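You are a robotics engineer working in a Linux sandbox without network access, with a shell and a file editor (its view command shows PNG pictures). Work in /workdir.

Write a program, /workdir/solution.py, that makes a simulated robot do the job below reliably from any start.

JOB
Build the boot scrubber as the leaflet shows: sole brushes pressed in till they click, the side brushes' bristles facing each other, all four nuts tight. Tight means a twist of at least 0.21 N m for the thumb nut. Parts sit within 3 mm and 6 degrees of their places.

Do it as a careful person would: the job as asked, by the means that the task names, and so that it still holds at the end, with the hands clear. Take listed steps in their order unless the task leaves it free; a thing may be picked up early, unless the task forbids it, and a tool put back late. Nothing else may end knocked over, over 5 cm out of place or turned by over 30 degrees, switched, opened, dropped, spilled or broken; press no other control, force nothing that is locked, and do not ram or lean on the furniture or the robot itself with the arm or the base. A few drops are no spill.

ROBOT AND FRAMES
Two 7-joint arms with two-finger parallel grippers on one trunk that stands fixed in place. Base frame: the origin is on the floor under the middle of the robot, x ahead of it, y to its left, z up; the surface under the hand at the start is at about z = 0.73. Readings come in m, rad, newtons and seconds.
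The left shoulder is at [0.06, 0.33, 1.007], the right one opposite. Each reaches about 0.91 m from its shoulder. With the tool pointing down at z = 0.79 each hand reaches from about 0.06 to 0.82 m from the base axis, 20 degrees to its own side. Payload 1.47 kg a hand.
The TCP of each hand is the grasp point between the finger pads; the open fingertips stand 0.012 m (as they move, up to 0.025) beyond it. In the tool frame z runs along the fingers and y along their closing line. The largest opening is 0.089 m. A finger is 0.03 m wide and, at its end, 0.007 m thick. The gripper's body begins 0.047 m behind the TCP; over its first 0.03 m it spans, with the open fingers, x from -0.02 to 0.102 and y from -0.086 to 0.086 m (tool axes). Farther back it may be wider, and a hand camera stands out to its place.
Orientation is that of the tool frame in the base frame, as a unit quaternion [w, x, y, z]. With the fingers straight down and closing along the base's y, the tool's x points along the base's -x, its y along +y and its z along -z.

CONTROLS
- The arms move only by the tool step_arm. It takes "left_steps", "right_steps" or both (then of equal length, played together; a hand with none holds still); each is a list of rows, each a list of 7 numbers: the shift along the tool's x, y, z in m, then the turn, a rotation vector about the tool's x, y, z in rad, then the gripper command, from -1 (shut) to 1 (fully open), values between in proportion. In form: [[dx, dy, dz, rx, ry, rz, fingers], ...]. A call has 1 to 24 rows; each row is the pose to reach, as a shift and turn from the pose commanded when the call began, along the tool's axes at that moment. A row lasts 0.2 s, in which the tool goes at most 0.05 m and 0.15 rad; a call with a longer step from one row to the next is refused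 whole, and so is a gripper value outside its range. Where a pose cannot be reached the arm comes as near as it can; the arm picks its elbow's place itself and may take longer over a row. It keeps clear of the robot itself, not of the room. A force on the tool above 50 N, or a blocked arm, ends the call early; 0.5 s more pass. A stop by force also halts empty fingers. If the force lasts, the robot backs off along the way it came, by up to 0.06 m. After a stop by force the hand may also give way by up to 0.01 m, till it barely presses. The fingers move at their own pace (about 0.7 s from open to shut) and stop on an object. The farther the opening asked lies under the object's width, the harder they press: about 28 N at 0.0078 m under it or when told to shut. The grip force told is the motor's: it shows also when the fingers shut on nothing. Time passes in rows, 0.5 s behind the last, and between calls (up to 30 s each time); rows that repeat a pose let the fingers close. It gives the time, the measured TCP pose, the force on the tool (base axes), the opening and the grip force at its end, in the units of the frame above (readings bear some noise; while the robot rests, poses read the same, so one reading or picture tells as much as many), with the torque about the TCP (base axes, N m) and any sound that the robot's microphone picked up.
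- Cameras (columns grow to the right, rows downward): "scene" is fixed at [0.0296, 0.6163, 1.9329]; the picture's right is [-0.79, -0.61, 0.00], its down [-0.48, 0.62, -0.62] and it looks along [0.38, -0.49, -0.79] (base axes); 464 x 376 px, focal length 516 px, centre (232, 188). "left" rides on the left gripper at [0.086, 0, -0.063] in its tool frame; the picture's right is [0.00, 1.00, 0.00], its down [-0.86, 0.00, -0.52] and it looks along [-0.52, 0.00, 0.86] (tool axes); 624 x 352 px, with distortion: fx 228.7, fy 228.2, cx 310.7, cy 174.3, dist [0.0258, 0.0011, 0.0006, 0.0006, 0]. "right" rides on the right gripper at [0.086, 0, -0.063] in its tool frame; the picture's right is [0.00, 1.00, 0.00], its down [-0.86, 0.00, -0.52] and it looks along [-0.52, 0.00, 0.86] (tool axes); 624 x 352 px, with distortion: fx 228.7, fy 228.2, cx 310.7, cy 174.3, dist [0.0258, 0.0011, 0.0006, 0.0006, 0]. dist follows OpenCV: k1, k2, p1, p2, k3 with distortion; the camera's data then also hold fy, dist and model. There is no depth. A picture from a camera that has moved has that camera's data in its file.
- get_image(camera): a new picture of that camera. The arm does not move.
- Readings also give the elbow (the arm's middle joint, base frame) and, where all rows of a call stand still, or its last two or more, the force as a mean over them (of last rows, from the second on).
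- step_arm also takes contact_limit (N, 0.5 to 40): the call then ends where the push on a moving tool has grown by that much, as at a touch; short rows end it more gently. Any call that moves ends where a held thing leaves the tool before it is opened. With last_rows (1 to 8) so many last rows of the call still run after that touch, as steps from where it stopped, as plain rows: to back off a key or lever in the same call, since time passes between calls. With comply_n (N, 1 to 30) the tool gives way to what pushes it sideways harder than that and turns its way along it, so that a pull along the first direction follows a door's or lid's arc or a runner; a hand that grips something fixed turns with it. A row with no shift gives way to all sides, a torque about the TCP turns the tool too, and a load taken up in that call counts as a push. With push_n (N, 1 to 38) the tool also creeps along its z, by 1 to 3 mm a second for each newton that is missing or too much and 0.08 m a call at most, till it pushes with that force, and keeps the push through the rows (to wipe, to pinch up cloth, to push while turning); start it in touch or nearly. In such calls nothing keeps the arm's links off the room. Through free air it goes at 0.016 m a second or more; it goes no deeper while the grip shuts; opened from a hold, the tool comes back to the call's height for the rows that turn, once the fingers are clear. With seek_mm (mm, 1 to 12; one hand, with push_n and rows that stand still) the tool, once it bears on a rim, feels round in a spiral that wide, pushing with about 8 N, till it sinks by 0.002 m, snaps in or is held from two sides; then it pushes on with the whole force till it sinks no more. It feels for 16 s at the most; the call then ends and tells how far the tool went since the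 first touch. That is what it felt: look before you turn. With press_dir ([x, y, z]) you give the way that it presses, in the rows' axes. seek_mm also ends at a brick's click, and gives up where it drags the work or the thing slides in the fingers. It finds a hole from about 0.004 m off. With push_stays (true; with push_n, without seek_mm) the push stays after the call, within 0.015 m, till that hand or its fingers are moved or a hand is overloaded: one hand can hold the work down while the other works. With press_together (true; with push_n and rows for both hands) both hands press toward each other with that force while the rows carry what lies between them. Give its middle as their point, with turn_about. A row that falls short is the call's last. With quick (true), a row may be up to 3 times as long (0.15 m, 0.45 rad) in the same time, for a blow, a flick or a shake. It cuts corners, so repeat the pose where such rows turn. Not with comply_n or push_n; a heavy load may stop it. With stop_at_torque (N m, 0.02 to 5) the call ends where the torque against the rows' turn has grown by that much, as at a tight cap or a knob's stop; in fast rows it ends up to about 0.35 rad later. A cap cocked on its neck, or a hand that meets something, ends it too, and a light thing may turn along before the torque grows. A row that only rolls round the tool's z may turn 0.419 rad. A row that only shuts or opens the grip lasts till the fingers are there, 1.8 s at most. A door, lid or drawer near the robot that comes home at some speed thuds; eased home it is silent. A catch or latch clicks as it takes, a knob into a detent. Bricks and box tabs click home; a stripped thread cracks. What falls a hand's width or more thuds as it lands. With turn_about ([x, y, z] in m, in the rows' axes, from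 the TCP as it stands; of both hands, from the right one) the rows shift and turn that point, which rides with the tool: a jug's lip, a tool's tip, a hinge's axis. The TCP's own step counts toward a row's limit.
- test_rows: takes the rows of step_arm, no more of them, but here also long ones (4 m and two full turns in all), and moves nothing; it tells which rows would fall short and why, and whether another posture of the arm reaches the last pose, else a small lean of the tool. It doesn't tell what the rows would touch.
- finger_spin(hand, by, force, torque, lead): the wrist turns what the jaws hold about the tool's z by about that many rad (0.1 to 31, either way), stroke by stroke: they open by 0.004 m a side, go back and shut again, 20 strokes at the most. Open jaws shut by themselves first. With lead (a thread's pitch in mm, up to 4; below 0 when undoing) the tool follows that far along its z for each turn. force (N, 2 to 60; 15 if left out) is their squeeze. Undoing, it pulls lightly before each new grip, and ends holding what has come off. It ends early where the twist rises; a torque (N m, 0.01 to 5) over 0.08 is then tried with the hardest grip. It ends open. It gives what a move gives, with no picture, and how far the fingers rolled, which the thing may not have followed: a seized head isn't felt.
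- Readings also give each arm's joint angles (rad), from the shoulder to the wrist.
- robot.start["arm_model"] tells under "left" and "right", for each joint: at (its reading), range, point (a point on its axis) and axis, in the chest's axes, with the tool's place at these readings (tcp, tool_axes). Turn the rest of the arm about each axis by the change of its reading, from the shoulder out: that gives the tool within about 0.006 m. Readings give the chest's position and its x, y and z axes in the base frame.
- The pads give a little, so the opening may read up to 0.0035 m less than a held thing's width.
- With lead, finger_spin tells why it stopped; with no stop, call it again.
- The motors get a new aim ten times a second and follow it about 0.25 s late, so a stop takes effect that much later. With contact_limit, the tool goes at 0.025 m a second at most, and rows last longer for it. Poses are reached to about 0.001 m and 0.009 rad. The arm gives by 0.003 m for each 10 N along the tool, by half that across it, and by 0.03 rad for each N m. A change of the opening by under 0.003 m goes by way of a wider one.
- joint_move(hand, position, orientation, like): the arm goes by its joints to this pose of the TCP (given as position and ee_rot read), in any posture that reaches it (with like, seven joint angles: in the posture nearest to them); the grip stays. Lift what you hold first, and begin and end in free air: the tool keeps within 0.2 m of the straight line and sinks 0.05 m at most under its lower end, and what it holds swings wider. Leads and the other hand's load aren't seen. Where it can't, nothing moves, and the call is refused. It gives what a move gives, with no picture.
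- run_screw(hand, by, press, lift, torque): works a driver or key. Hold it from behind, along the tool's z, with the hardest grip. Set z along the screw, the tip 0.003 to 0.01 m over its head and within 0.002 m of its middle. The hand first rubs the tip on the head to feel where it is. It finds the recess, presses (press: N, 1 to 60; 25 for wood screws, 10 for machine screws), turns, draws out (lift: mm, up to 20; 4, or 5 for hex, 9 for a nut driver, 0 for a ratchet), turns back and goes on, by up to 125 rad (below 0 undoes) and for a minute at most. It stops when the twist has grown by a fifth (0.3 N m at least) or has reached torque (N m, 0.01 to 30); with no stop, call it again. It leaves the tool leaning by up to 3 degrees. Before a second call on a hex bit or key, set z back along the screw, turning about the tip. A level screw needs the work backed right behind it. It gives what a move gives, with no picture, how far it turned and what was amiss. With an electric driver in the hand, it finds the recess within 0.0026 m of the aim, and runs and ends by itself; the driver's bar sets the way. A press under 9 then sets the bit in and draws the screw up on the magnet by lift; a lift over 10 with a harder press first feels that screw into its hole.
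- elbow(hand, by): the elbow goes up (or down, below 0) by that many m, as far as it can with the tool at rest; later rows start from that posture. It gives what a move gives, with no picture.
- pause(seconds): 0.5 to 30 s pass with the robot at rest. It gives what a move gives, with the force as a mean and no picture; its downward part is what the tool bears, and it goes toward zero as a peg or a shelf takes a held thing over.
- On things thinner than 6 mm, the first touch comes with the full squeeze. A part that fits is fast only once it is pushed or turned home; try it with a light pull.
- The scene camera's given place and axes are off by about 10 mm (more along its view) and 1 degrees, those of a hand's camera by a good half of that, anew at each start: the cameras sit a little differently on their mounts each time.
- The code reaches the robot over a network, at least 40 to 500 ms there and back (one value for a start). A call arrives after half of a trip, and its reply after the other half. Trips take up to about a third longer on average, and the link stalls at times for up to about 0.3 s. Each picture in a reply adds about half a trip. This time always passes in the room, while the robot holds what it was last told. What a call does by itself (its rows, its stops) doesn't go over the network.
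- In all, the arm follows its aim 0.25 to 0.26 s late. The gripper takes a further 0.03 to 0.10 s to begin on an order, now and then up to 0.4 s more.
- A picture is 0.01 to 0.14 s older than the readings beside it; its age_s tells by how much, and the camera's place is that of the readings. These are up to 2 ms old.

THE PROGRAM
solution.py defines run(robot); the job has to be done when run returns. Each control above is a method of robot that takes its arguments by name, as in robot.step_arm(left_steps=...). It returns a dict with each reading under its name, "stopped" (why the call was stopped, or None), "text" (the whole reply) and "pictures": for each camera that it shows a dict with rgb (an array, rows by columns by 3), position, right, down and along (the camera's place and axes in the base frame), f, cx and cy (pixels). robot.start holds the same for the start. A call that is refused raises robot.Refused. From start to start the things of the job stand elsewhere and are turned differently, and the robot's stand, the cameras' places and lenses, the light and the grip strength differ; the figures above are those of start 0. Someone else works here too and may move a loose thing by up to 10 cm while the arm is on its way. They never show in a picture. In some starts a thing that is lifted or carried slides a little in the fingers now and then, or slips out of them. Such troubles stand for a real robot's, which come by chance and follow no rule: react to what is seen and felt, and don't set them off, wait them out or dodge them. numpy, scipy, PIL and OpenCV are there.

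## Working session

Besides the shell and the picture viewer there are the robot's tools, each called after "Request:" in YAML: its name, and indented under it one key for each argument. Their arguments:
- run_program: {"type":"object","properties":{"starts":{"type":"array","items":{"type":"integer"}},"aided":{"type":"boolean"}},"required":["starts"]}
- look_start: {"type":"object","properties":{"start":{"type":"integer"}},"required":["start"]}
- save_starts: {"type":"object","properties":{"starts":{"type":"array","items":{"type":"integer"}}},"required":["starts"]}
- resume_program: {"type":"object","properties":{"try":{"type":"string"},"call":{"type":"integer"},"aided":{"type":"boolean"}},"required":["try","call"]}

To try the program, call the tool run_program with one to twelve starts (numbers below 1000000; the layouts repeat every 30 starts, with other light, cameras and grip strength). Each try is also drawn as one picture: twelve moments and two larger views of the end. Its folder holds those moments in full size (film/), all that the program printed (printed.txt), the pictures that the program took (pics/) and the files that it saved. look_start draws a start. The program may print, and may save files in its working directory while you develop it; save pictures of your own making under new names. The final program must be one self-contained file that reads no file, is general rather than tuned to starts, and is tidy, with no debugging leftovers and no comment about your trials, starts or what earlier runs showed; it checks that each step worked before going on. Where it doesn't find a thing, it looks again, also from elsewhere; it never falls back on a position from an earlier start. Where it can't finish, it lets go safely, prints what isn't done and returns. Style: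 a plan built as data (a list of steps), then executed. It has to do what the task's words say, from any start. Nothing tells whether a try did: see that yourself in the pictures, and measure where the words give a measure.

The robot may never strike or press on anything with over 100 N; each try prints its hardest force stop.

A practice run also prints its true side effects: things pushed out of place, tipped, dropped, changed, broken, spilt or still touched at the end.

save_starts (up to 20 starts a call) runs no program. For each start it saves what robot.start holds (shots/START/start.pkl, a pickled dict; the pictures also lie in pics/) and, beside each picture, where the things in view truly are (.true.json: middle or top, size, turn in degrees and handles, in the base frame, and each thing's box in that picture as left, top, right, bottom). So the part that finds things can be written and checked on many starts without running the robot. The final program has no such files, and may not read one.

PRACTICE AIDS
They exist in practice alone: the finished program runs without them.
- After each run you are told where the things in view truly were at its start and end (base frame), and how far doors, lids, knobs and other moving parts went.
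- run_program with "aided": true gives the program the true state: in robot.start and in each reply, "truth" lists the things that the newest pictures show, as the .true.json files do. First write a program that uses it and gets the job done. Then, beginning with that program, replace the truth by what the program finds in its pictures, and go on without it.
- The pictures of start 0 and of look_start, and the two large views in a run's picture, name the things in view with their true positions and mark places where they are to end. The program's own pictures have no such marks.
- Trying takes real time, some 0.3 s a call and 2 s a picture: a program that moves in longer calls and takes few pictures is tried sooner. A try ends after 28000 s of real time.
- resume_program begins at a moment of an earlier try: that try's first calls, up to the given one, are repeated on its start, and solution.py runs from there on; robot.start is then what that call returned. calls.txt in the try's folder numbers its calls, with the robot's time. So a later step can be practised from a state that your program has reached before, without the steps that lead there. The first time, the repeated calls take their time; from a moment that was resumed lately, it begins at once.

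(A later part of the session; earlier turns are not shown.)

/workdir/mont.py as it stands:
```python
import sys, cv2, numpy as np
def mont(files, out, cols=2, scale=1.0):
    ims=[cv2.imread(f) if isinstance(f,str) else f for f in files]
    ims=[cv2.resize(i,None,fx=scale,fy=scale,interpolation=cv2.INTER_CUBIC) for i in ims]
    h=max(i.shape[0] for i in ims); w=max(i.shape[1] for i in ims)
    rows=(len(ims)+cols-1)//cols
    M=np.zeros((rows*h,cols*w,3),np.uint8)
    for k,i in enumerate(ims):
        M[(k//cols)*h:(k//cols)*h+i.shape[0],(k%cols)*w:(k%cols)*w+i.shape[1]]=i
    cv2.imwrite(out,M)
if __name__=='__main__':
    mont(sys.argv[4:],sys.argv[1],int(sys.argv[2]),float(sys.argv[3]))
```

```bash
cd /workdir; cat src/s4_parts.py src/s5_plan.py
```

```text
# ------------------------------------------------------------------------ finding the parts

def is_red(rgb):
    red, green, _, total = channels(rgb)
    return ramp((red - green) / total, 0.16, 0.22) * ramp(red, 95, 125)


def is_brown(rgb):
    red, green, _, total = channels(rgb)
    return ramp((red - green) / total, 0.04, 0.08) * ramp(green, 75, 55) * ramp(red, 135, 110)


def is_black(rgb):
    red, green, blue, total = channels(rgb)
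    return ramp(total, 200, 140) * ramp(np.abs(red - blue) / total, 0.12, 0.07) * ramp((green - red) / total, 0.07, 0.04)


def is_wood(rgb):
    return ramp(rgb[..., 0] - rgb[..., 2], 20, 120)


def is_white(rgb):
    red, _, blue, total = channels(rgb)
    return ramp(rgb.min(-1), 110, 150) * ramp(np.abs(red - blue) / total, 0.09, 0.05)


@dataclass(eq=False)
class Sign:
    """A patch of colour that gives a part away, and the ways in which the part may rest there."""
    kind: Kind
    test: object
    patch: Solids
    spot: tuple
    height: float
    rests: list
    least: float


def rests(rolls, turns):
    return [turn(2 * np.pi * k / turns * Z) @ turn(np.radians(roll) * X) for roll in rolls for k in range(turns)]


def strip(half_length, half_width):
    return box(span(half_length), span(half_width), span(1))


SIGNS = [
    Sign(SOLE, is_brown, strip(0.057, 0.016), (0, 0, 0.029), 0.028, rests([0], 1) + rests([90], 2), 0.3),
    Sign(SIDE, is_black, strip(0.085, 0.012), (0, 0.025, 0.02), 0.025, rests([0, 90], 2), 0.15),
    Sign(SIDE, is_wood, strip(0.095, 0.013), (0, 0, 0.04), 0.04, rests([0], 2), 0.1),
    Sign(BAR, is_white, strip(0.07, 0.003), (0, 0, 0.047), 0.047, rests([0], 1), 0.3),
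    Sign(SLEEVE, is_white, cylinder(0.01, span(1)), (0, 0, 0.045), 0.045, rests([0], 1), 0.25),
    Sign(NUT, is_red, cylinder(0.013, span(1)), (0, 0, 0.0105), 0.012, rests([0, 180], 1) + rests([25], 6) + rests([65, 90], 10), 0.15)]
ON_FLOOR = stiffness_of([0.01, 0.01, 1e-6, 1e-6, 1e-6, 0.1])


@dataclass(eq=False)
class Part:
    kind: Kind
    pose: np.ndarray
    score: float = 0.0

    @property
    def middle(self):
        return carry(self.pose, self.kind.middle)

    @property
    def solids(self):
        return self.kind.solids.at(self.pose)

    @property
    def tilt(self):
        return angle(self.pose[:3, 2], Z)

    def refit(self, views, stiffness, reaches, others):
        kind = self.kind
        frame, score, _ = fit(views, kind.edges, self.pose, kind.middle, stiffness, reaches, kind.solids,
                              others.near(self.middle, 0.2))
        return Part(kind, frame, score)


def floor_height(station, points):
    local = carry(inverse(station), points)
    height = np.full(local.shape[:-1], TABLE)
    for (xs, ys), level in ((BOARD_SPAN, BOARD), (PLATE_SPAN, PLATE)):
        height[(local[..., 0] > xs[0]) & (local[..., 0] < xs[1]) & (np.abs(local[..., 1]) < ys[1])] = level
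    return height


def best_views(views, point, count):
    """The nearest pictures that show a point."""
    showing = [view for view in views if view.project(point[None])[1][0]
               and not view.blockers.hide(view.camera[:3, 3], point[None])[0]]
    return sorted(showing, key=lambda view: length(view.camera[:3, 3] - point))[:count]


def spots_of(sign, views, station):
    """Frames on the floor under the places where the sign shows best."""
    pitch, reach = 0.002, sign.patch.halves[0, 0] + 0.014
    grid = level_grid(np.eye(4), (-0.29, 0.4), span(0.62), 0, ZOOM * pitch)
    points = carry(station, grid)
    points[..., 2] = floor_height(station, points) + sign.height
    yaws = [0.0] if sign.patch.rounds[0] else np.arange(36) * np.pi / 36
    inner, outer = sign.patch, sign.patch.grown(0.008)
    share = np.prod(inner.halves[0, :2]) / np.prod(outer.halves[0, :2])
    score, frame = best_match(consensus(views, points, sign.test), grid, {
        yaw: (stencil(inner, yaw, reach, pitch) - stencil(outer, yaw, reach, pitch)) / (1 - share) for yaw in yaws})
    cells = finer(grid)
    for _ in range(sign.kind.count + 6):
        if score.max() < sign.least:
            break
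        found = frame(peak(score))
        yield station @ found, score.max()
        score[outer.at(found).grown(0.004).distance(cells.reshape(-1, 3)).reshape(score.shape) < 0] = 0


def identify(sign, spot, views, station, others):
    """The part in that pose which explains the pictures of a spot best."""
    kind, floor = sign.kind, floor_height(station, spot[:3, 3])
    views = best_views(views, spot[:3, 3] + (floor + sign.height) * Z, 6)
    if not views:
        return Part(kind, spot)
    loose = stiffness_of([0.002, 0.002, 0.001] + [0.1 if kind.is_round else 0.015] * 3)
    guesses = []
    for rest in sign.rests:
        frame = spot @ pose(rotation=rest) @ pose(-np.array(sign.spot))
        guess = Part(kind, shifted(frame, (floor - carry(frame, kind.skin)[:, 2].min()) * Z))
        guesses.append(guess.refit(views, loose, (0.008, 0.005, 0.003), others))
        if guesses[-1].score > 0.75:
            break
    guesses.sort(key=lambda guess: -guess.score)
    if guesses[0].score < 0.15:
        return guesses[0]
    if not kind.is_round and guesses[0].score < 0.7:
        guesses[1:1] = [Part(kind, guesses[0].pose @ pose(shift * X)) for shift in span(0.018)]
    best = max((guess.refit(views, loose, (0.005, 0.003, 0.003, 0.002, 0.0015), others) for guess in guesses[:3]),
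               key=lambda guess: guess.score)
    return settled(best, views, station, others)


def settled(part, views, station, others):
    """The part stood level on its floor, unless the pictures show that it leans."""
    kind, (along, _, up) = part.kind, part.pose[:3, :3].T
    if kind.is_round:
        across = unit(np.cross(Z, up)) if abs(up[2]) < 0.995 else station[:3, 1]
        across = unit(across - up * (across @ up))
        part = Part(kind, pose(part.pose[:3, 3], np.c_[np.cross(across, up), across, up]), part.score)
        along = part.pose[:3, 0]
    floor = floor_height(station, carry(part.pose, kind.skin)).max()
    if part.tilt > (0.16 if kind.is_round else 0.06) or part.middle[2] - kind.middle[2] > floor + 0.004:
        return part
    level = pose(part.middle, turn(np.arctan2(along[1], along[0]) * Z)) @ pose(-kind.middle)
    level[2, 3] = floor if abs(level[2, 3] - floor) < 0.004 else level[2, 3]
    level = Part(kind, level).refit(views, ON_FLOOR, (0.003, 0.002, 0.0015), others)
    return level if level.score > part.score - 0.1 else part


def confirmed(part, views, station, others):
    """A part seen earlier, fitted afresh to new pictures."""
    views = best_views(views, part.middle, 6)
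    if not views:
        return Part(part.kind, part.pose)
    loose = stiffness_of([0.002, 0.002, 0.001, 0.02, 0.02, 0.02])
    return settled(part.refit(views, loose, (0.004, 0.003, 0.002, 0.0015), others), views, station, others)


def overlap(first, second):
    points = np.r_[carry(second.pose, second.kind.skin), second.solids.frames[:, :3, 3]]
    return clearance(first.solids, points) < -0.003 or length(first.middle - second.middle) < 0.012


def find_parts(kind, count, views, station, others):
    """Up to `count` parts of a kind that are not among the `others`, the best seen first."""
    found = []
    for sign in (sign for sign in SIGNS if sign.kind is kind):
        for spot, _ in spots_of(sign, views, station):
            if sum(part.score > 0.6 for part in found) >= count:
                break
            part = identify(sign, spot, views, station, others)
            rivals = [other for other in found if overlap(other, part)]
            if part.score > max([0.4] + [rival.score for rival in rivals]) and others.distance(part.middle[None])[0] > 0:
                found = [other for other in found if other not in rivals] + [part]
    return sorted(found, key=lambda part: -part.score)[:count]


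def leaflet_frame(x, y, yaw):
    return pose([x, y, TABLE], turn(yaw * Z) @ turn(LEAFLET_LEAN * Y))


def find_leaflet(views, station):
    """The leaflet that stands behind the base, from the white margins of its foot and sides."""
    def margins(out):
        half = LEAFLET_WIDTH / 2
        return ([[0, y, -out] for y in np.linspace(-half, half, 14)[1:-1]]
                + [[0, y, z] for y in span(half + out) for z in np.linspace(0.02, 0.2, 8)])

    frames = np.array([station @ leaflet_frame(*place) for place in itertools.product(
        np.arange(0.17, 0.25, 0.008), np.arange(-0.08, 0.081, 0.008), np.arange(-0.24, 0.25, 0.03))])
    points = np.array(margins(-0.006) + margins(0.006)) @ frames[:, :3, :3].swapaxes(1, 2) + frames[:, None, :3, 3]
    score = 0
    for view in views:
        pixels, seen = view.project(points)
        inside, outside = np.split(ramp(view.colours(pixels).min(-1), 90, 150), 2, axis=1)
        score = score + ((inside - outside) * np.logical_and(*np.split(seen, 2, axis=1))).sum(1)
    return LEAFLET.at(frames[score.argmax()])


# --------------------------------------------------------------------------------- the plan

@dataclass(eq=False)
class Step:
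    text: str
    kind: Kind
    seat: np.ndarray    # the part's final pose in the station's frame
    rise: float         # how far above that it meets the walls or the studs
    proud: float = 0.0  # how far above it the part is let go, to be screwed down


def seat_at(x, y, height, yaw=0.0):
    return pose([x, y, PLATE + height], turn(yaw * Z))


def corner(x, y):
    return ('far ' if x > 0 else 'near ') + ('left' if y > 0 else 'right')


PLAN = (
    [Step(f'sole brush in the {name} pocket', SOLE, seat_at(POCKETS[index], 0, 0, np.pi / 2), 0.008)
     for name, index in (('far', 2), ('near', 0), ('middle', 1))]
    + [Step(f'mud bar in the {name} slot', BAR, seat_at(x, 0, 0, np.pi / 2), 0.020)
       for name, x in zip(('near', 'far'), SLOTS)]
    + [Step(f'sleeve on the {corner(x, y)} stud', SLEEVE, seat_at(x, y, 0), 0.099) for x, y in STUDS]
    + [Step(f'{name} side brush on its studs', SIDE, seat_at(0, y, 0.045, yaw), 0.054)
       for name, y, yaw in (('left', 0.092, np.pi), ('right', -0.092, 0.0))]
    + [Step(f'thumb nut tight on the {corner(x, y)} stud', NUT, seat_at(x, y, 0.085), 0.014, 0.008) for x, y in STUDS])


# ----------------------------------------------------------------------------------- grasps

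@dataclass(eq=False)
class Grasp:
    tool: np.ndarray  # in the part's frame
    pitch: float
    cost: float
    is_straight: bool


def grasps_of(kind, height, depths, offsets, pitches, yaws=(0.0,)):
    """Ways to pinch a part at some height, the fingertips reaching `depth` past that point."""
    grasps = []
    for depth, offset, pitch, yaw in itertools.product(depths, offsets, pitches, yaws):
        along, aside = (0, offset) if kind.is_round else (offset, 0)
        tool = (pose([along, kind.middle[1], height], downward(yaw, pitch))
                @ pose([aside, 0, depth - fingertip(kind.width)]))
        cost = 100 * (depths[0] - depth) + (60 if kind.is_round else 20) * abs(offset) + 2 * abs(pitch)
        if kind.solids.distance(carry(tool, HAND_SKIN)).min() > 0.004:
            grasps.append(Grasp(tool, pitch, cost + 0.1 * (pitch < 0), pitch == 0 and aside == 0))
    return sorted(grasps, key=lambda grasp: grasp.cost)


def either_way(*values):
    return [0.0] + [sign * value for value in values for sign in (1, -1)]


GRASPS = {
    SOLE: grasps_of(SOLE, 0.012, (0.008, 0.003), either_way(0.006, 0.012, 0.025), either_way(0.15, 0.3)),
    BAR: grasps_of(BAR, 0.036, (0.010, 0.001), either_way(0.02), either_way(0.2, 0.4)),
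    SLEEVE: grasps_of(SLEEVE, 0.039, (0.007,), either_way(0.008), either_way(0.25, 0.5, 0.8, 1.0)),
    SIDE: grasps_of(SIDE, 0.028, (0.010, 0.004), either_way(0.02, 0.04), either_way(0.2), (0.0, np.pi)),
    NUT: grasps_of(NUT, 0.0105, (0.0065, 0.004), either_way(0.008), either_way(0.3, 0.6, 0.8, 1.0, 1.25, 1.5, 1.85, 2.3))}
LOOK_BACK = 0.07


def alike(kind, frame):
    """The poses in which the part fills the same place."""
    count = 12 if kind.is_round else 1 if kind is SIDE else 2
    return [frame @ spin(2 * np.pi * k / count * Z) for k in range(count)]


def set_down(place, grasp):
    """The poses in which a part may be let go at a place. A nut may lean, since it rights itself."""
    lean = np.clip(grasp.pitch, -1, 1) - grasp.pitch if place.tilt < 0.1 else 0.0
    if abs(lean) > 0.55:
        return []
    leaning = shifted(spin(lean * Y), -carry(spin(lean * Y), place.kind.skin)[:, 2].min() * Z)
    return [frame @ leaning for frame in alike(place.kind, place.pose)]


@dataclass(eq=False)
class Move:
    """An arm takes a part with a grasp and brings it to a place."""
    arm: Arm
    part: Part
    hold: np.ndarray  # the part's pose, among those alike, to which the grasp refers
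    grasp: Grasp
    opening: float
    place: Part
    goal: np.ndarray  # the part's pose when it is let go
    is_final: bool
    cost: float


class Planner:
    """Chooses the part, the arm and the grasp for a step, by way of a free spot if need be."""

    def __init__(self, arms, station, fixed, loose, shunned):
        self.arms, self.station, self.fixed, self.loose = arms, station, fixed, loose
        self.floors, self.shunned, self.known = FLOORS.at(station), shunned, {}

    def obstacles(self, without=None):
        return self.fixed + TRUNK + bundle(part.solids for part in self.loose if part is not without)

    def stance(self, arm, tool, kind, obstacles, away, rooms):
        """The cost of gripping at a pose and the room to leave beside each finger, or None.

        The hand must also be able to draw back by the shift `away`.
        """
        stretches = [arm.chain.stretch(frame) for frame in (tool, shifted(tool, away))]
        if min(stretches) < 0.14 or max(stretches) > 0.64:
            return None
        obstacles, shut = obstacles.near(tool[:3, 3], 0.32), carry(tool, finger_skin(kind.width))
        body = carry(tool, HAND_SKIN)
        if clearance(self.floors, np.r_[shut, body]) < 0.0012:
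            return None
        close = obstacles.near(tool[:3, 3], 0.13)
        free = min(clearance(obstacles, body) - 0.002, clearance(close, shut))
        if free < 0.0015:
            return None
        best = None
        for room in rooms:
            opened = carry(tool, finger_skin(min(kind.width + 2 * room, OPEN)))
            left = min(free, clearance(close, opened), clearance(self.floors, opened) + 0.006)
            if len(rooms) > 1:
                left = min(left, room)
            if best and left <= best[0]:
                continue
            best = left, room
            if left >= 0.008:
                break
        if best[0] < 0.0015 or clearance(obstacles, body + away) < 0.0035:
            return None
        for frame in (tool, shifted(tool, away)):
            angles = arm.chain.solve(frame, 0.12)
            if angles is None or clearance(self.fixed, arm.chain.forearm(angles)) < 0.06:
                return None
        strain = ramp(max(stretches), 0.58, 0.64) + ramp(min(stretches), 0.22, 0.14)
        mishaps = sum(other is arm and length(frame[:3, 3] - tool[:3, 3]) < 0.02
                      and length(turn_of(inverse(frame) @ tool)) < 0.7 for other, frame in self.shunned)
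        return 2 * ramp(best[0], 0.008, 0.0015) ** 2 + 0.5 * strain + mishaps ** 2, best[1]

    def best_stance(self, arm, grasp, kind, frames, obstacles, away, rooms):
        """The cheapest stance among like poses of a part: its cost, its room and that pose."""
        def outlook(frame):
            tool = frame @ grasp.tool
            return 0.15 * (1 + tool[:2, 0] @ unit(self.station[:2, 3] - tool[:2, 3] + 1e-6))

        best = None
        for frame in sorted(frames, key=outlook):
            if best and outlook(frame) >= best[0]:
                break
            tool = frame @ grasp.tool
            stance = self.stance(arm, tool, kind, obstacles, -LOOK_BACK * tool[:3, 2] if away is None else away, rooms)
            if stance and (not best or stance[0] + outlook(frame) < best[0]):
                best = stance[0] + outlook(frame), stance[1], frame
        return best

    def taking(self, arm, grasp, part, lifted):
        key = arm, grasp, part
            self.known[key] = self.best_stance(arm, grasp, part.kind, alike(part.kind, part.pose), self.obstacles(lifted),
                                               None, (0.012, 0.008, 0.0055, 0.004, 0.003))

    def leaving(self, arm, grasp, place, rise, lifted):
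        key = arm, grasp, place, rise
            self.known[key] = self.best_stance(arm, grasp, place.kind, set_down(place, grasp), self.obstacles(lifted),
                                               (rise + 0.014) * Z, (0.003,))

    def move(self, part, place, rise, is_final, lifted, limit=np.inf):
        """The cheapest way to bring a part to a place in one go, or None."""
        best = None
        for grasp, arm in itertools.product(GRASPS[part.kind], self.arms):
            if grasp.cost + 0.2 >= limit:
                break
            if is_final and part.kind is NUT and not grasp.is_straight:
                continue
            if max(length(thing.middle[:2] - arm.chain.shoulder[:2]) for thing in (part, place)) > 0.85:
                continue
            start = self.taking(arm, grasp, part, lifted)
            end = start and grasp.cost + start[0] < limit and self.leaving(arm, grasp, place, rise, lifted)
            if end and grasp.cost + start[0] + end[0] < limit:
                limit = grasp.cost + start[0] + end[0]
                best = Move(arm, part, start[2], grasp, part.kind.width + 2 * start[1],
                            place, end[2], is_final, limit)
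        return best

    def free_spots(self, kind, attitude=np.eye(3)):
        """Places on the board for a part, those that both arms reach well coming first."""
        obstacles, spots = self.obstacles(), []
        lying = pose(rotation=attitude) @ pose(-kind.middle)
        lying = shifted(lying, -carry(lying, kind.skin)[:, 2].min() * Z)
        yaws = np.pi / 2 * np.arange(4 if kind is SIDE or attitude[2, 2] < 0.5 else 1 if kind.is_round else 2)
        for x, y, yaw in itertools.product((-0.176, -0.13, -0.07, 0.0, 0.07), np.arange(-0.39, 0.4, 0.03), yaws):
            frame = self.station @ pose([x, y, BOARD], turn(yaw * Z)) @ lying
            points = carry(frame, kind.skin[::3])
            rim = points + 0.008 * unit((points - carry(frame, kind.middle)) * [1, 1, 0])
            if (floor_height(self.station, rim) == BOARD).all():
                room = clearance(obstacles.near(frame[:3, 3], 0.16), points)
                if room > 0.012:
                    reach = [length(frame[:2, 3] - arm.chain.shoulder[:2]) for arm in self.arms]
                    cost = max(reach) + 0.3 * ramp(room, 0.05, 0.012) + 0.3 * ramp(min(reach), 0.33, 0.23)
                    spots.append((cost, Part(kind, frame)))
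        return [spot for _, spot in sorted(spots, key=lambda entry: entry[0])[:30]]

    def make_room(self, parts):
        """Shifts one of the parts just as it lies, or else one of their neighbours, to a free spot."""
        def nearness(other):
            return min(clearance(part.solids, carry(other.pose, other.kind.skin)) for part in parts)

        for part in sorted(self.loose, key=nearness)[:len(parts) + 3]:
            on_side = part.kind.is_round and part.tilt > 0.9
            for spot in self.free_spots(part.kind, turn(np.pi / 2 * on_side * Y)):
                move = self.move(part, spot, 0.0, False, part)
                if move:
                    return move
        return None

    def shelter(self, arm):
        """A free spot for the part that an arm holds, and the part's pose when it is let go there."""
        kind, tool = arm.held.kind, inverse(arm.held.pose)
        grasp = Grasp(tool, np.arctan2(-tool[0, 2], -tool[2, 2]), 0.0, False)
        for attitude in [np.eye(3)] + [turn(np.pi / 2 * Y)] * kind.is_round:
            for spot in self.free_spots(kind, attitude):
                stance = self.leaving(arm, grasp, spot, 0.0, None)
                if stance:
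                    return spot, stance[2]
        raise Setback(f'there is no room to set the {kind.name} down')

    def spinner(self, nut, grasp):
        """The arm that is best placed to turn a nut, and the nut's pose as it is to be gripped."""
        stances = [(stance[0], arm, stance[2]) for arm in self.arms
                   for stance in [self.leaving(arm, grasp, nut, LOOK_BACK, None)] if stance]
        if not stances:
            raise Setback('no hand can get at the thumb nut')
        return min(stances, key=lambda stance: stance[0])[1:]

    def choose(self, step):
        parts = [part for part in self.loose if part.kind is step.kind]
        if not parts:
            raise Setback(f'no loose {step.kind.name} is in sight')
        seat, rise, best = Part(step.kind, shifted(self.station @ step.seat, step.proud * Z)), step.rise - step.proud, None
        for part in parts:
            best = self.move(part, seat, rise, True, part, best.cost if best else np.inf) or best
        limit = best.cost - 1.5 if best else np.inf
        for spot, part in itertools.product(self.free_spots(step.kind) if limit > 1.5 else [], parts):
            move = self.move(part, spot, 0.0, False, part, limit)
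            onward = move and self.move(spot, seat, rise, True, None, limit - move.cost)
            if onward:
                best, limit = move, move.cost + onward.cost - 0.5
        best = best or self.make_room(parts)
        if not best:
            raise Setback(f'no hand can get at a {step.kind.name}')
        return best
```

```bash
cd /workdir; cat src/s6_work.py
```

```text
# -------------------------------------------------------------------- moving and looking round

HOVER = STUD_TOP + 0.03
TOUR = [(0.03, 0.10, -1), (-0.08, 0.38, -1), (0.08, 0.31, 1), (-0.2, 0.08, 1), (-0.2, 0.33, 1)]
DETOURS = [(0, 0, 0), (0.07, 0.06, 0.7), (-0.03, -0.06, -0.7)]


class Bench:
    """What is known of the table, and how the arms move over it and look at it."""

    def __init__(self, robot):
        self.robot, self.arms = robot, [Arm(robot, 'left'), Arm(robot, 'right')]
        self.station, self.leaflet, self.done, self.loose = None, Solids(), [], []
        self.parked, self.tours, self.shunned = set(), 0, []

    def built(self):
        return (STUD_SOLIDS + bundle(step.kind.solids.at(step.seat) for step in self.done)).at(self.station)

    def clutter(self, without=None):
        return self.built() + bundle(part.solids for part in self.loose if part is not without)

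    def planner(self):
        fixed = (FITTINGS + WALLS).at(self.station) + self.leaflet + self.built()
        return Planner(self.arms, self.station, fixed, self.loose, self.shunned)

    def view(self, arm, reply):
        return View(arm, reply['pictures'][arm.name], bundle(each.solids() for each in self.arms))

    def look(self, arm):
        return self.view(arm, self.robot.get_image(camera=arm.name))

    def has_room(self, arm, frame, room):
        """Whether the arm reaches a pose with that much room between its hand and the walls."""
        walls = Solids() if self.station is None else WALLS.at(self.station) + self.leaflet
        return clearance(walls, carry(frame, arm.outline())) > room and arm.chain.solve(frame) is not None

    def raised(self, arm, frame, level):
        """A pose within reach over the given one, in which the hand and its load are above a level."""
        frame = shifted(frame, max(0, level - carry(frame, arm.outline())[:, 2].min()) * Z)
        inward = unit((arm.chain.shoulder - frame[:3, 3]) * [1, 1, 0])
        for pull, way, roll in itertools.product((0, 0.01, 0.02, 0.04, 0.07, 0.1, 0.15),
                                                 (inward, Y, -inward, unit(inward + Y)), (0, 0.3, -0.3)):
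            target = shifted(frame, pull * way) @ spin(roll * Z)
            if self.has_room(arm, target, 0.025):
                return target
        raise Setback(f'the {arm.name} hand cannot get up from there')

    def rise(self, arm):
        """Goes straight up as far as there is room, and on to the height for travelling."""
        top, lifted = self.raised(arm, arm.aim, HOVER), arm.aim
        for height in np.arange(top[2, 3] - arm.aim[2, 3], 0.001, -0.01)[::-1]:
            if self.has_room(arm, shifted(arm.aim, height * Z), 0.025):
                lifted = shifted(arm.aim, height * Z)
            elif lifted is not arm.aim:
                break
        for target in (lifted, top):
            if not np.allclose(target, arm.aim, atol=0.002):
                arm.line(target, step=0.02, settle=1)

    def is_free(self, arm, postures):
        """Whether the hand and its load keep clear of everything as the joints pass through postures."""
        obstacles = TRUNK + bundle(other.solids() for other in self.arms if other is not arm)
        if self.station is not None:
            obstacles = obstacles + FLOORS.at(self.station) + self.planner().obstacles()
        outline, rooms = arm.outline(), []
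        for first, second in itertools.pairwise(postures):
            for angles in np.linspace(first, second, 2 + int(np.abs(second - first).max() / 0.12)):
                frame = arm.chain.forward(angles)[0]
                rooms.append(clearance(obstacles.near(carry(frame, -0.1 * Z), 0.26), carry(frame, outline)))
        return min(rooms) > min(0.022, rooms[0] - 0.004, rooms[-1] - 0.004)

    def routes(self, arm, target):
        """Lists of poses that end at the target, the more direct ones first."""
        hub = np.array([0.42, arm.side * 0.15, 0])
        yield [target]
        for level, inset in ((HOVER + 0.06, 0), (HOVER + 0.03, 0.1), (HOVER + 0.16, 0), (HOVER + 0.12, 0.16)):
            first, last = (self.raised(arm, shifted(frame, inset * unit((hub - frame[:3, 3]) * [1, 1, 0])), level)
                           for frame in (arm.aim, target))
            yield from ([first, target], [last, target], [first, last, target])
        for yaw in (0, 1.5, -1.5, 2.5):
            yield [first, pose(hub + 1.12 * Z, downward(np.pi + yaw)), last, target]

    def swing(self, arm, target):
        for route in self.routes(arm, target):
            postures = [arm.chain.solve(frame) for frame in route]
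            if all(angles is not None for angles in postures) and self.is_free(arm, [arm.angles] + postures):
                self.parked.discard(arm)
                if all(arm.swing(frame, angles) for frame, angles in zip(route, postures)):
                    return
        raise Setback(f'the {arm.name} arm has no free way')

    def park(self, arm):
        if arm not in self.parked:
            self.swing(arm, pose([0.30, arm.side * 0.36, 1.22], downward(arm.side * np.pi / 2)))
            self.parked.add(arm)

    def travel(self, arm, target):
        for other in self.arms:
            if other is not arm:
                self.park(other)
        self.swing(arm, target)

    def looks(self, arm, stops):
        """Pictures from poses given as x, y, z, yaw and pitch, each drawn in to where the arm reaches."""
        views, shoulder = [], arm.chain.shoulder[:2]
        if arm.opening < OPEN:
            arm.grip(OPEN)
        for x, y, z, yaw, pitch in stops:
            outward = [x, y] - shoulder
            place = shoulder + unit(outward) * np.clip(length(outward), 0.27, 0.62 if pitch else 0.66)
            with contextlib.suppress(Setback):
                self.travel(arm, self.raised(arm, pose([*place, z], downward(yaw, pitch)), HOVER))
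                views.append(self.look(arm))
        return views

    def circle_base(self, arm):
        x, y = self.station[:2, 3]
        bearing = np.arctan2(y - arm.chain.shoulder[1], x - arm.chain.shoulder[0])
        return self.looks(arm, [(x, y, 0.93, bearing + arm.side * (0.6 + 1.7 * k), 0) for k in range(4)])

    def tour(self, arm):
        """Pictures of the arm's half of the table, from other places on each round."""
        ahead, aside, swivel = DETOURS[self.tours % len(DETOURS)]
        return self.looks(arm, [(*carry(self.station, [x + ahead, arm.side * (y + aside), 1.0]),
                                 arm.side * (facing * np.pi / 2 + swivel), 0.3) for x, y, facing in TOUR])

    def find_station(self, views):
        """Finds the base, calibrates both cameras on it and finds all the parts."""
        for arm in self.arms:
            arm.gain = white_balance([view for view in views if view.arm is arm])
        self.station = find_plate(views)
        if self.station is None:
            raise Setback("the scrubber's base is not in sight")
        self.leaflet = LEAFLET.grown(0.04).at(self.station @ leaflet_frame(0.205, 0, 0))
        stations, survey = [], []
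        for arm in self.arms:
            close, wide = self.circle_base(arm), self.tour(arm)
            if min(len(close), len(wide)) < 3:
                raise Setback(f'the {arm.name} camera could not be brought over the base')
            stations.append(calibrate(arm, close, wide + [view for view in views if view.arm is arm], self.station))
            survey += close + wide
        if length(stations[0][:3, 3] - stations[1][:3, 3]) > 0.002:
            raise Setback('the two cameras disagree about the base')
        self.station = between(*stations, 0.5)
        self.leaflet = find_leaflet(survey, self.station)
        self.find_loose(survey)

    def follow_station(self, views):
        """Moves the station's frame where the pictures show that the base has been pushed."""
        others = self.clutter() + bundle(arm.load() for arm in self.arms)
        stays, moved = (fit(views, BASE_EDGES, self.station, PLATE * Z, ON_FLOOR, reaches, others=others)
                        for reaches in ((), (0.005, 0.003, 0.002, 0.001)))
        if moved[1] > max(0.45, stays[1] + 0.1) and moved[2] > 30:
            self.station = moved[0]

    def find_loose(self, views):
        """Brings the list of loose parts up to date."""
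        built = self.built()
        for kind in KINDS:
            count = kind.count - sum(step.kind is kind for step in self.done)
            known = [confirmed(part, views, self.station, built) for part in self.loose if part.kind is kind]
            if sum(part.score > 0.55 for part in known) != count:
                known = find_parts(kind, count, views, self.station, built)
            self.loose = [part for part in self.loose if part.kind is not kind] + known

    def survey(self):
        self.tours += 1
        views = [view for arm in self.arms for view in self.tour(arm)]
        self.follow_station(views)
        return views


# ---------------------------------------------------------------------------------- the work

NEARLY_THERE = stiffness_of([0.004, 0.004, 0.0005, 0.01, 0.01, 0.03])
IN_HAND = [0.003, 0.0005, 1e-5, 0.003, 1e-4, 0.004]
NUDGES = 0.0007 * np.array([0 * X, 0 * X, Y, -Y, X, -X, X + Y, -X - Y, X - Y, Y - X, 2 * Y, -2 * Y])
TWIST, THREAD_PITCH = 0.3, 1.25
ROUNDS = 10


class Job(Bench):
    """Carries out the steps of the plan."""

    def begin(self):
        views = [self.view(arm, self.robot.start) for arm in self.arms]
        for attempt in range(4):
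            try:
                return self.find_station(views)
            except Setback as setback:
                print(f'Looking again: {setback}.')
                self.tours += 1
                views = [view for arm in self.arms for view in self.looks(
                    arm, [(0.45, arm.side * y, 1.12, attempt + arm.side * np.pi / 2, 0) for y in (0.05, 0.3)])]
        raise Setback("the scrubber's base was not found")

    def take(self, move):
        arm, kind = move.arm, move.part.kind
        outlook = move.hold @ move.grasp.tool @ pose(-LOOK_BACK * Z)
        self.travel(arm, self.raised(arm, outlook, HOVER))
        arm.opening = move.opening
        arm.line(outlook, settle=3)
        seen = Part(kind, move.hold).refit([self.look(arm)], NEARLY_THERE, (0.004, 0.003, 0.002, 0.0015),
                                           self.clutter(without=move.part))
        if seen.score < 0.35:
            raise Setback(f'the {kind.name} is not where it was seen')
        tool = seen.pose @ move.grasp.tool
        if not (arm.line(tool @ pose(-0.035 * Z), step=0.005, touch=6) and arm.line(arm.exact(tool), step=0.004, touch=6)):
            raise Setback(f'the fingers met something on their way to the {kind.name}')
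        arm.grip(0)
        if not arm.holds(kind):
            arm.grip(move.opening)
            raise Setback(f'the fingers did not close on the {kind.name}')
        lag = (inverse(arm.pose) @ tool)[:3, 3] * [1, 0, 1]
        arm.held = Part(kind, pose(lag) @ inverse(move.grasp.tool))
        self.loose.remove(move.part)
        self.rise(arm)

    def regard(self, arm):
        """Takes a picture to see just where the part sits in the fingers, and returns it."""
        view, kind = self.look(arm), arm.held.kind
        frame, score, _ = fit([view], kind.close_edges, view.tool @ arm.held.pose, kind.middle,
                              stiffness_of(IN_HAND, view.tool[:3, :3]), (0.0035, 0.002, 0.0015, 0.001), kind.solids)
        shift = carry(inverse(view.tool) @ frame, kind.middle) - arm.held.middle
        arm.held = Part(kind, shifted(arm.held.pose, shift * X), score)
        return view

    def bring(self, arm, goal, rim):
        """Carries the held part to a little above where it will first touch."""
        self.travel(arm, self.raised(arm, arm.tool_for(goal, rim + 0.03), HOVER))
        arm.line(arm.tool_for(goal, rim + 0.03))
        arm.line(arm.tool_for(goal, rim + 0.012), step=0.004, settle=1, touch=3)
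        if not arm.holds(arm.held.kind):
            raise Setback(f'the {arm.held.kind.name} is no longer in the fingers')

    def let_go(self, arm):
        arm.grip(arm.held.kind.width + 0.0065)
        arm.held = None

    def set_aside(self, arm, place, goal):
        self.bring(arm, goal, 0.0)
        arm.line(arm.tool_for(goal, -0.002), step=0.003, touch=3)
        self.let_go(arm)
        self.rise(arm)
        self.loose.append(Part(place.kind, place.pose))

    def lower(self, arm, kind, goal, rim):
        """Lines the held part up with its goal and lowers it. Tells whether it went in."""
        def height():
            return (arm.pose @ arm.held.pose)[2, 3] - goal[2, 3]

        if arm.line(arm.exact(arm.tool_for(goal, rim + 0.002)), step=0.0015, touch=3):
            arm.line(shifted(arm.aim, (rim - 0.0035 - height()) * Z), step=0.001, touch=2.5)
        if height() > rim - 0.0013 and kind in (SOLE, SLEEVE, NUT):
            arm.press(20 if kind is SOLE else 6, seek=3)
        if height() < rim - 0.0013 and kind is NUT:
            return True
        if height() < rim - 0.0013 and kind is SOLE:
            arm.press(20)
            if not arm.heard_click:
                arm.press(28)
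        last = rim + 0.001
        while 0.001 < height() < last - 0.0025 and kind is not SOLE:
            last = height()
            arm.line(shifted(arm.aim, -(last + 0.002) * Z), step=0.005, touch=4)
            arm.aim = arm.pose.copy()
        if arm.heard_click if kind is SOLE else height() < rim / 2:
            return True
        arm.line(shifted(arm.aim, max(rim + 0.006 - height(), 0.003) * Z), step=0.003)
        return False

    def insert(self, arm, step, goal):
        goal, rim = inverse(self.station) @ goal, step.rise - step.proud
        self.bring(arm, self.station @ goal, rim)
        self.follow_station([self.regard(arm)])
        arm.line(arm.tool_for(self.station @ goal, rim + 0.006), step=0.002, touch=3)
        for nudge in NUDGES if step.kind in (BAR, SIDE) else NUDGES[:2]:
            if self.lower(arm, step.kind, self.station @ shifted(goal, nudge), rim):
                return self.let_go(arm)
        raise Setback(f'the {step.kind.name} does not go in')

    def on_seat(self, step, views):
        """How far above its seat the pictures show the step's part, or None if it is not there."""
        seat = self.station @ step.seat
        spreads = stiffness_of([0.0008, 0.0008, 0.003, 0.02, 0.02, 0.02])
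        part = max((Part(step.kind, shifted(seat, height * Z)).refit(views, spreads, (0.003, 0.002, 0.0015), self.clutter())
                    for height in np.arange(0, 1.6 * step.proud + 0.001, 0.004)), key=lambda part: part.score)
        x, y, height = part.middle - carry(seat, step.kind.middle)
        is_there = part.score > 0.3 and np.hypot(x, y) < 0.003 and part.tilt < 0.1 and abs(height) < 0.0025 + 1.6 * step.proud
        return height if is_there else None

    def tighten(self, step, arm=None):
        """Runs a nut down its stud and tightens it, starting from any arm unless one is there."""
        seat, grasp = self.station @ step.seat, GRASPS[NUT][0]
        if arm is None:
            arm, frame = self.planner().spinner(Part(NUT, seat), grasp)
            self.travel(arm, shifted(frame @ grasp.tool, LOOK_BACK * Z))
            arm.grip(NUT.width + 0.016)
        is_tight = False
        for _ in range(8):
            height = self.on_seat(step, [self.look(arm)])
            if height is None:
                raise Setback('the thumb nut is not on its stud')
            if is_tight and height < 0.0015:
                return self.rise(arm)
            facing = downward(np.arctan2(-arm.pose[1, 0], -arm.pose[0, 0]))
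            arm.opening = NUT.width + 0.012
            arm.line(arm.exact(pose(carry(seat, grasp.tool[:3, 3] + max(height, 0) * Z), facing)), step=0.004, settle=1)
            is_tight = 'twist' in arm.call('finger_spin', hand=arm.name, by=16, torque=TWIST, lead=THREAD_PITCH)
            arm.aim, arm.opening = arm.pose.copy(), arm.gap
        raise Setback('the thumb nut does not run down')

    @contextlib.contextmanager
    def trying(self, tool, arm):
        """Remembers a pose of the tool at which something went wrong, so that the next try differs."""
        self.shunned.append((arm, tool))
        yield
        self.shunned.pop()

    def advance(self, step):
        """Makes the next move toward a step. Tells whether that completes it."""
        move = self.planner().choose(step)
        with self.trying(move.hold @ move.grasp.tool, move.arm):
            self.take(move)
        with self.trying(move.goal @ move.grasp.tool, move.arm):
            if not move.is_final:
                self.set_aside(move.arm, move.place, move.goal)
                return False
            self.insert(move.arm, step, move.goal)
        if step.kind is NUT:
            self.tighten(step, move.arm)
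        else:
            self.rise(move.arm)
            if self.on_seat(step, [self.look(move.arm)]) is None:
                raise Setback(f'the {step.kind.name} is not seen in its place')
        return True

    def free_hands(self):
        """Brings both hands up, after setting aside what they still hold."""
        for arm in self.arms:
            if arm.held and not arm.holds(arm.held.kind):
                arm.held = None
            self.rise(arm)
            if arm.held:
                self.set_aside(arm, *self.planner().shelter(arm))

    def take_stock(self, step):
        """Looks everything over after a setback. Tells whether the step is complete after all."""
        self.free_hands()
        views = self.survey()
        is_there = self.on_seat(step, best_views(views, carry(self.station, step.seat[:3, 3]), 4)) is not None
        if is_there and (step.kind is not SOLE or any(arm.heard_click for arm in self.arms)):
            self.done.append(step)
            self.find_loose(views)
            self.done.pop()
            if step.kind is NUT:
                self.tighten(step)
            return True
        self.find_loose(views)
        return False

    def carry_out(self, step):
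        for arm in self.arms:
            arm.heard_click = False
        action = self.advance
        for _ in range(ROUNDS):
            try:
                if action(step):
                    return self.done.append(step)
                action = self.advance
            except Setback as setback:
                print(f'Setback with the {step.text}: {setback}.')
                action = self.take_stock
        raise Setback(f'the {step.text} failed again and again')

    def leave(self):
        with contextlib.suppress(Setback):
            self.free_hands()
        for arm in self.arms:
            with contextlib.suppress(Setback):
                self.park(arm)


def run(robot):
    job = Job(robot)
    try:
        job.begin()
        for step in PLAN:
            job.carry_out(step)
    except Setback as setback:
        print(f'Stopped: {setback}.')
    job.leave()
    missing = [step.text for step in PLAN if step not in job.done]
    print('Not done: ' + '; '.join(missing) + '.' if missing else 'The boot scrubber is built.')
```

```bash
cd /workdir; cat build.py src/dev_*.py; echo -----; cat rep.py dump.py pv.py; echo ----; cat fake.py; ls runs | head -80
```

```text
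import sys
core=['s1_geometry','s2_vision','s3_arm','s4_parts','s5_plan','s6_work']
import os
def text(names): return ''.join(open(f'/workdir/src/{n}.py').read() for n in names if os.path.exists(f'/workdir/src/{n}.py'))
open('/workdir/core.py','w').write(text(core))
if __name__=='__main__' and len(sys.argv)>1:
    open('/workdir/solution.py','w').write(text(core+[a for a in sys.argv[1:] if a!='final']))
def run(robot):
    rec = Rec(robot)
    try: collect(rec)
    finally: rec.save()
def within(arm, x, y, z, far):
    d = np.array([x, y]) - arm.chain.shoulder[:2]
    return np.r_[arm.chain.shoulder[:2] + unit(d) * np.clip(length(d), 0.27, far), z]
def collect(robot):
    T = robot.start['truth']; c = min(t['centre'] for t in T if t['name'] == 'mud bar'); B = np.array([c[0] + .105, c[1] + .3, 0])
    arms = [Arm(robot, n) for n in ('left', 'right')]
    def go(a, t, tag=None):
        q = a.chain.solve(t)
        if q is None: print('no ik', tag, t[:3, 3]); return
        a.swing(t, q)
        if tag: robot.note(tag); robot.get_image(camera=a.name)
    def park(a):
        go(a, pose([0.30, a.side * 0.42, 1.02], downward(a.side * -2.2 + np.pi * 0, 0.0)), 'park')
    H = np.pi / 2
    for a in arms:
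        d = np.array([0.30, a.side * .40, 1.02]); go(a, pose(d, downward(0 if False else a.side * H)))
    for a in arms:
        p = within(a, B[0], B[1], 0.93, 0.66); az = np.arctan2(*(p - a.chain.shoulder)[1::-1])
        for k in range(4): go(a, pose(p, downward(az + a.side * (0.6 + k * 1.7))), 'cal')
        for dx, dy, yaw, pitch in ((0.03, 0.10, -H, 0.3), (-0.08, 0.38, -H, 0.3), (0.08, 0.31, H, 0.3), (-0.2, 0.08, H, 0.3), (-0.2, 0.33, H, 0.3)):
            go(a, pose(within(a, B[0] + dx, B[1] + a.side * dy, 1.0, 0.62), downward(a.side * yaw, pitch)), 'survey')
        go(a, pose([0.30, a.side * .40, 1.02], downward(a.side * H)), 'park')
def _nospin(self, step, arm=None):
    if arm:
        self.on_seat(step, [self.look(arm)]); self.rise(arm)
Job.tighten = _nospin

_tighten = Job.tighten
def tighten(self, step, arm=None):
    if step is PLAN[11] or arm is None: return _tighten(self, step, arm)
    if self.on_seat(step, [self.look(arm)]) is None: raise Setback('the thumb nut is not on its stud')
    self.rise(arm)
Job.tighten = tighten


# ---- development only: records all calls
import pickle, time, traceback
np.set_printoptions(suppress=True, linewidth=200, precision=4)
CAP = 2000
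class Rec:
    def __init__(s, robot):
        s.r = robot; s.start = robot.start; s.Refused = robot.Refused; s.log = []; s.t0 = time.time(); s.clock = 0; s.n = 0
        s.add('start', {}, robot.start)
    def add(s, name, kw, rep):
        rep = dict(rep); pics = {}; rep['aim'] = s.__dict__.get('aim')
        for k, p in (rep.get('pictures') or {}).items():
            p = dict(p); p['rgb'] = cv2.imencode('.png', np.asarray(p['rgb']))[1]; pics[k] = p
        rep['pictures'] = pics; s.log.append((name, kw, rep, time.time() - s.t0)); s.clock = rep.get('clock', s.clock)
    def note(s, *a): s.log.append(('note', a, {}, time.time() - s.t0))
    def save(s):
        good = []
        for e in s.log:
            try: pickle.dumps(e); good.append(e)
            except Exception: print('unpicklable', e[0], str(e[1])[:40])
        pickle.dump(good, open('rec.pkl', 'wb'))
    def __getattr__(s, name):
        def f(**kw):
            s.n += 1
            if s.clock > CAP: raise RuntimeError('cap')
            try: rep = getattr(s.r, name)(**kw)
            except s.Refused as e:
                s.log.append((name, kw, {'refused': str(e), 'pictures': {}}, time.time() - s.t0)); raise
            s.add(name, kw, rep); return rep
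        return f
def plain(x):
    if isinstance(x, Part): return ('part', x.kind.name, x.pose, x.score)
    if isinstance(x, Step): return ('step', PLAN.index(x))
    if isinstance(x, Arm): return x.name
    if isinstance(x, Move): return ('move', x.arm.name, plain(x.part), x.hold, x.grasp.tool, x.opening, x.goal, x.is_final, x.cost)
    if isinstance(x, View): return 'view'
    if isinstance(x, Kind): return x.name
    if isinstance(x, (list, tuple)): return [plain(y) for y in x]
    return x if x is None or isinstance(x, (np.ndarray, np.generic, int, float, str)) else type(x).__name__
def state(j):
    return dict(station=j.station, leaflet=j.leaflet.frames, done=[PLAN.index(x) for x in j.done], loose=plain(j.loose), clock=j.robot.clock, n=j.robot.n,
                arms=[dict(mount=a.mount, bias=a.bias, gain=a.gain, held=plain(a.held), pose=a.pose, aim=a.aim, gap=a.gap, click=a.heard_click) for a in j.arms])
def traced(cls, name):
    f = getattr(cls, name)
    def g(self, *a, **k):
        self.robot.note('>' + name, plain(a), state(self))
        try: r = f(self, *a, **k)
        except Setback as e:
            self.robot.note('!' + name, str(e), state(self)); raise
        self.robot.note('<' + name, plain(r), state(self)); return r
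    setattr(cls, name, g)
for _n in 'find_station find_loose follow_station survey circle_base tour'.split(): traced(Bench, _n)
for _n in 'take regard set_aside lower insert on_seat tighten take_stock carry_out'.split(): traced(Job, _n)
_rows = Arm.rows
def rows(self, targets, **o):
    self.robot.aim = targets[-1]; return _rows(self, targets, **o)
Arm.rows = rows
_run = run
def run(robot):
    rec = Rec(robot)
    try: _run(rec)
    except Exception: print(traceback.format_exc()[-300:] if rec.clock <= CAP else 'CAP')
    finally: rec.save(); print('clock', rec.clock, 'wall', round(time.time() - rec.t0))
del PLAN[4:5]; del PLAN[1:3]; del PLAN[3:]
-----
"""replay helpers for executor logs"""
from off import *
KIND={k.name:k for k in KINDS}
def unpart(p): return None if p is None else Part(KIND[p[1]],p[2],p[3])
def events(folder):
    """yields (n, name, args, state, views so far)"""
    log=pickle.load(open(f'{folder}/rec.pkl','rb'))
    class R: start=log[0][2]
    arms=[Arm(R,n) for n in ('left','right')]; views=[]; n=0; out=[]
    for name,kw,rep,t in log:
        if name=='note':
            st=kw[2]
            for a,s in zip(arms,st['arms']): a.mount,a.bias,a.gain=s['mount'],s['bias'],s['gain']
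            out.append((n,kw[0],kw[1],st,len(views))); continue
        if name!='start': n+=1
        if 'left_position' in rep:
            for a in arms: a.read(rep)
        for a in arms:
            if a.name in rep['pictures']:
                p=dict(rep['pictures'][a.name]); p['rgb']=cv2.imdecode(p['rgb'],1)
                v=View(a,p,arms[0].solids()+arms[1].solids()); v.raw=v.raw.astype('u1'); v.truth=rep.get('truth'); v.n=n; v.gap=a.gap; v.read=a.pose; views.append(v)
    return out,views,arms
View.rgb=property(lambda v:v.raw*v.arm.gain)
_col=View.colours
def colours(self,pixels):
    return cv2.remap(self.raw.astype('f4') if self.raw.dtype==np.uint8 else self.raw,pixels.astype(np.float32),None,cv2.INTER_LINEAR,borderMode=cv2.BORDER_REPLICATE)*self.arm.gain
View.colours=colours
def true_of(v,kind,near):
    c=[t for t in v.truth or [] if t['name']==NAME[kind.name]]
    return min(c,key=lambda t:length(near-t['centre'])) if c else None
def regards(folder):
    ev,views,arms=events(folder); first=None
    for n,name,args,st,k in ev:
        if name=='<take': first=[unpart(a['held']) for a in st['arms'] if a['held']][0]
        if name=='<regard': yield views[k-1],first,[unpart(a['held']) for a in st['arms'] if a['held']][0],st
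import pickle,sys,numpy as np
np.set_printoptions(suppress=True,linewidth=200,precision=1)
log=pickle.load(open(f'runs/{sys.argv[1]}/rec.pkl','rb')); a,b=int(sys.argv[2]),int(sys.argv[3]); n=0; arm='left'
for name,kw,rep,t in log:
    if name=='note':
        if a<=n<=b and kw[0][1:] not in('follow_station',):
            st=kw[2]; h=[x['held'] for x in st['arms'] if x['held']]
            print('   ',kw[0],kw[1] if kw[0][0]=='!' or kw[0] in('<on_seat','<lower') else '',('held %s %.2f'%(h[0][2][:3,3]*1e3,h[0][3])) if h and kw[0]=='<regard' else '')
        continue
    if name!='start': n+=1
    if not a<=n<=b: continue
    arm=kw.get('hand') or kw.get('camera') or ('left' if 'left_steps' in kw else 'right')
    if 'refused' in rep: print(n,name,'REFUSED',rep['refused']); continue
    if name=='get_image':
        print(n,'pic',arm); continue
    ex=[l for l in rep['text'].split('\n') if not l.startswith(('clock','left_','right_','chest')) and 'joints allow' not in l]
    print(n,name[:5],arm[0],rep['clock'],np.array(rep[arm+'_position'])*1e3,'F',np.array(rep[arm+'_contact_force']),'g%.1f'%(rep[arm+'_finger_gap']*1e3),{k:v for k,v in kw.items() if k in('contact_limit','push_n','seek_mm','by')} or '',' | '.join(ex).replace('the force on the tool changed by as much as was asked','TOUCH').replace("; the commanded pose now lies on the row's line, as far along as the tool got",'')[:150])
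import sys,glob,cv2,pickle,functools
from mont import mont
@functools.cache
def pics(s):
    n=0; out={}
    for name,kw,rep,t in pickle.load(open(f'runs/{s}/rec.pkl','rb')):
        if name not in('note','start'): n+=1
        if name=='get_image': out[n]=list(rep['pictures'].values())[0]['rgb']
    return out
if __name__=='__main__':
    ims=[]
    for a in sys.argv[3:]:
        s,ns=a.split(':'); F=pics(s.replace('_','_start'))
        for n in ns.split(','):
            k=min(k for k in F if k>=int(n)); im=cv2.imdecode(F[k],1)[...,::-1].copy(); cv2.putText(im,f'{s}:{k}',(5,20),0,.6,(0,255,255),2); ims.append(im)
    mont(ims,'v/a.png',int(sys.argv[1]),float(sys.argv[2]))
----
"""kinematic stand-in for the robot: checks plans and routes offline"""
from off import *
import core
from truth import truth,base,start
from t_plan import parts_of
import sys
def loose_solve(chain,target,angles):
    angles=angles.copy()
    for _ in range(60):
        frame,points,axes=chain.forward(angles)
        error=np.r_[target[:3,3]-frame[:3,3],.3*turn_of(target[:3,:3]@frame[:3,:3].T)]
        if length(error)<2e-4: return angles,((angles>chain.limits[:,0])&(angles<chain.limits[:,1])).all()
        J=np.r_[np.cross(axes,frame[:3,3]-points).T,.3*axes.T]
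        st=J.T@np.linalg.solve(J@J.T+1e-4*np.eye(6),error); angles+=st*min(1,.3/np.abs(st).max())
    return angles,False
class Fake:
    class Refused(Exception): pass
    def __init__(s,n):
        s.start=start(n); s.rep=dict(s.start,text='',stopped=None); s.notes=[]; s.swings=0
    def put(s,name,T,angles):
        x,y,z,w=Rotation.from_matrix(T[:3,:3]).as_quat()
        s.rep.update({name+'_position':T[:3,3].copy(),name+'_ee_rot':[w,x,y,z],name+'_joint angles':angles})
    def joint_move(s,hand,position,orientation,like):
        w,x,y,z=orientation; s.swings+=1; s.put(hand,pose(position,Rotation.from_quat([x,y,z,w]).as_matrix()),np.array(like)); return s.rep
    def step_arm(s,left_steps=None,right_steps=None,**k):
        name='left' if left_steps else 'right'; rows=left_steps or right_steps; arm=s.job.arms[name=='right']; a=arm.angles
        for r in rows:
            T=arm.aim@pose(r[:3],turn(r[3:6])); a,ok=loose_solve(arm.chain,T,a)
            if not ok: s.notes.append('short:'+s.doing); break
        s.put(name,T,a); gap=(rows[-1][6]+1)/2*OPEN
        s.rep[name+'_finger_gap']=max(gap,s.width) if gap<s.width else gap
        return s.rep
Part.refit=lambda p,*a:Part(p.kind,p.pose,1.0)
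class FJ(Job):
    def look(s,arm): return None
    def regard(s,arm,*a): return None
    def follow_station(s,v): pass
    def take(s,m):
        s.robot.width=m.part.kind.width; s.robot.doing=m.part.kind.name; s.out.append('%s%s%.1f%s'%(m.part.kind.name[:2],m.arm.name[0].upper(),m.cost,'' if m.is_final else '>')); return Job.take(s,m)
    def lower(s,arm,kind,goal,rim): arm.line(arm.tool_for(goal,0)); return True
    def on_seat(s,*a): return 0
    def tighten(s,step,arm=None): s.rise(arm)
def layout(n,seed):
    rng=np.random.default_rng(seed); S=pose(base(n)); loose=parts_of(n)
    if seed: loose=[Part(p.kind,twisted(p.pose,np.r_[rng.normal(0,.0007,2),0,0,0,rng.normal(0,.01)],p.middle)) for p in loose]
    return S,loose,LEAFLET.at(S@leaflet_frame(rng.uniform(.186,.218),rng.uniform(-.04,.04),rng.uniform(-.15,.18)))
def trial(n,seed,cls=FJ):
    r=Fake(n); j=cls(r); r.job=j; j.out=[]; r.width=0; r.doing='tour'; t=time.time()
    j.station,j.loose,j.leaflet=layout(n,seed)
    for a in j.arms:
        j.circle_base(a); j.tour(a)
    try:
        for step in PLAN:
            for _ in range(4):
                if j.advance(step): j.done.append(step); break
            else: j.out.append('LOOP'); break
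        j.leave()
    except Setback as e: j.out.append('FAIL(%s)'%e)
    j.summary='%d/%d %s %s sw%d %.0fs'%(n,seed,' '.join(j.out).replace('> ','>'),set(r.notes) or '',r.swings,time.time()-t)
    return j
if __name__=='__main__':
    for a in sys.argv[1:]:
        n,seed=map(int,(a+'/0').split('/')[:2]); print(trial(n,seed).summary,flush=True)
003_start20
004_start0
005_start0
005_start17
005_start8
006_start0
007_start19
007_start24
007_start28
007_start4
008_start0
008_start1
008_start10
008_start11
008_start2
008_start3
008_start4
008_start5
008_start6
008_start7
008_start8
008_start9
009_start12
009_start13
010_start12
010_start13
010_start14
010_start15
010_start16
010_start17
010_start18
010_start19
010_start20
010_start21
010_start22
010_start23
011_start11
011_start13
011_start14
011_start15
011_start16
011_start18
011_start19
011_start21
011_start23
011_start25
011_start28
011_start6
```

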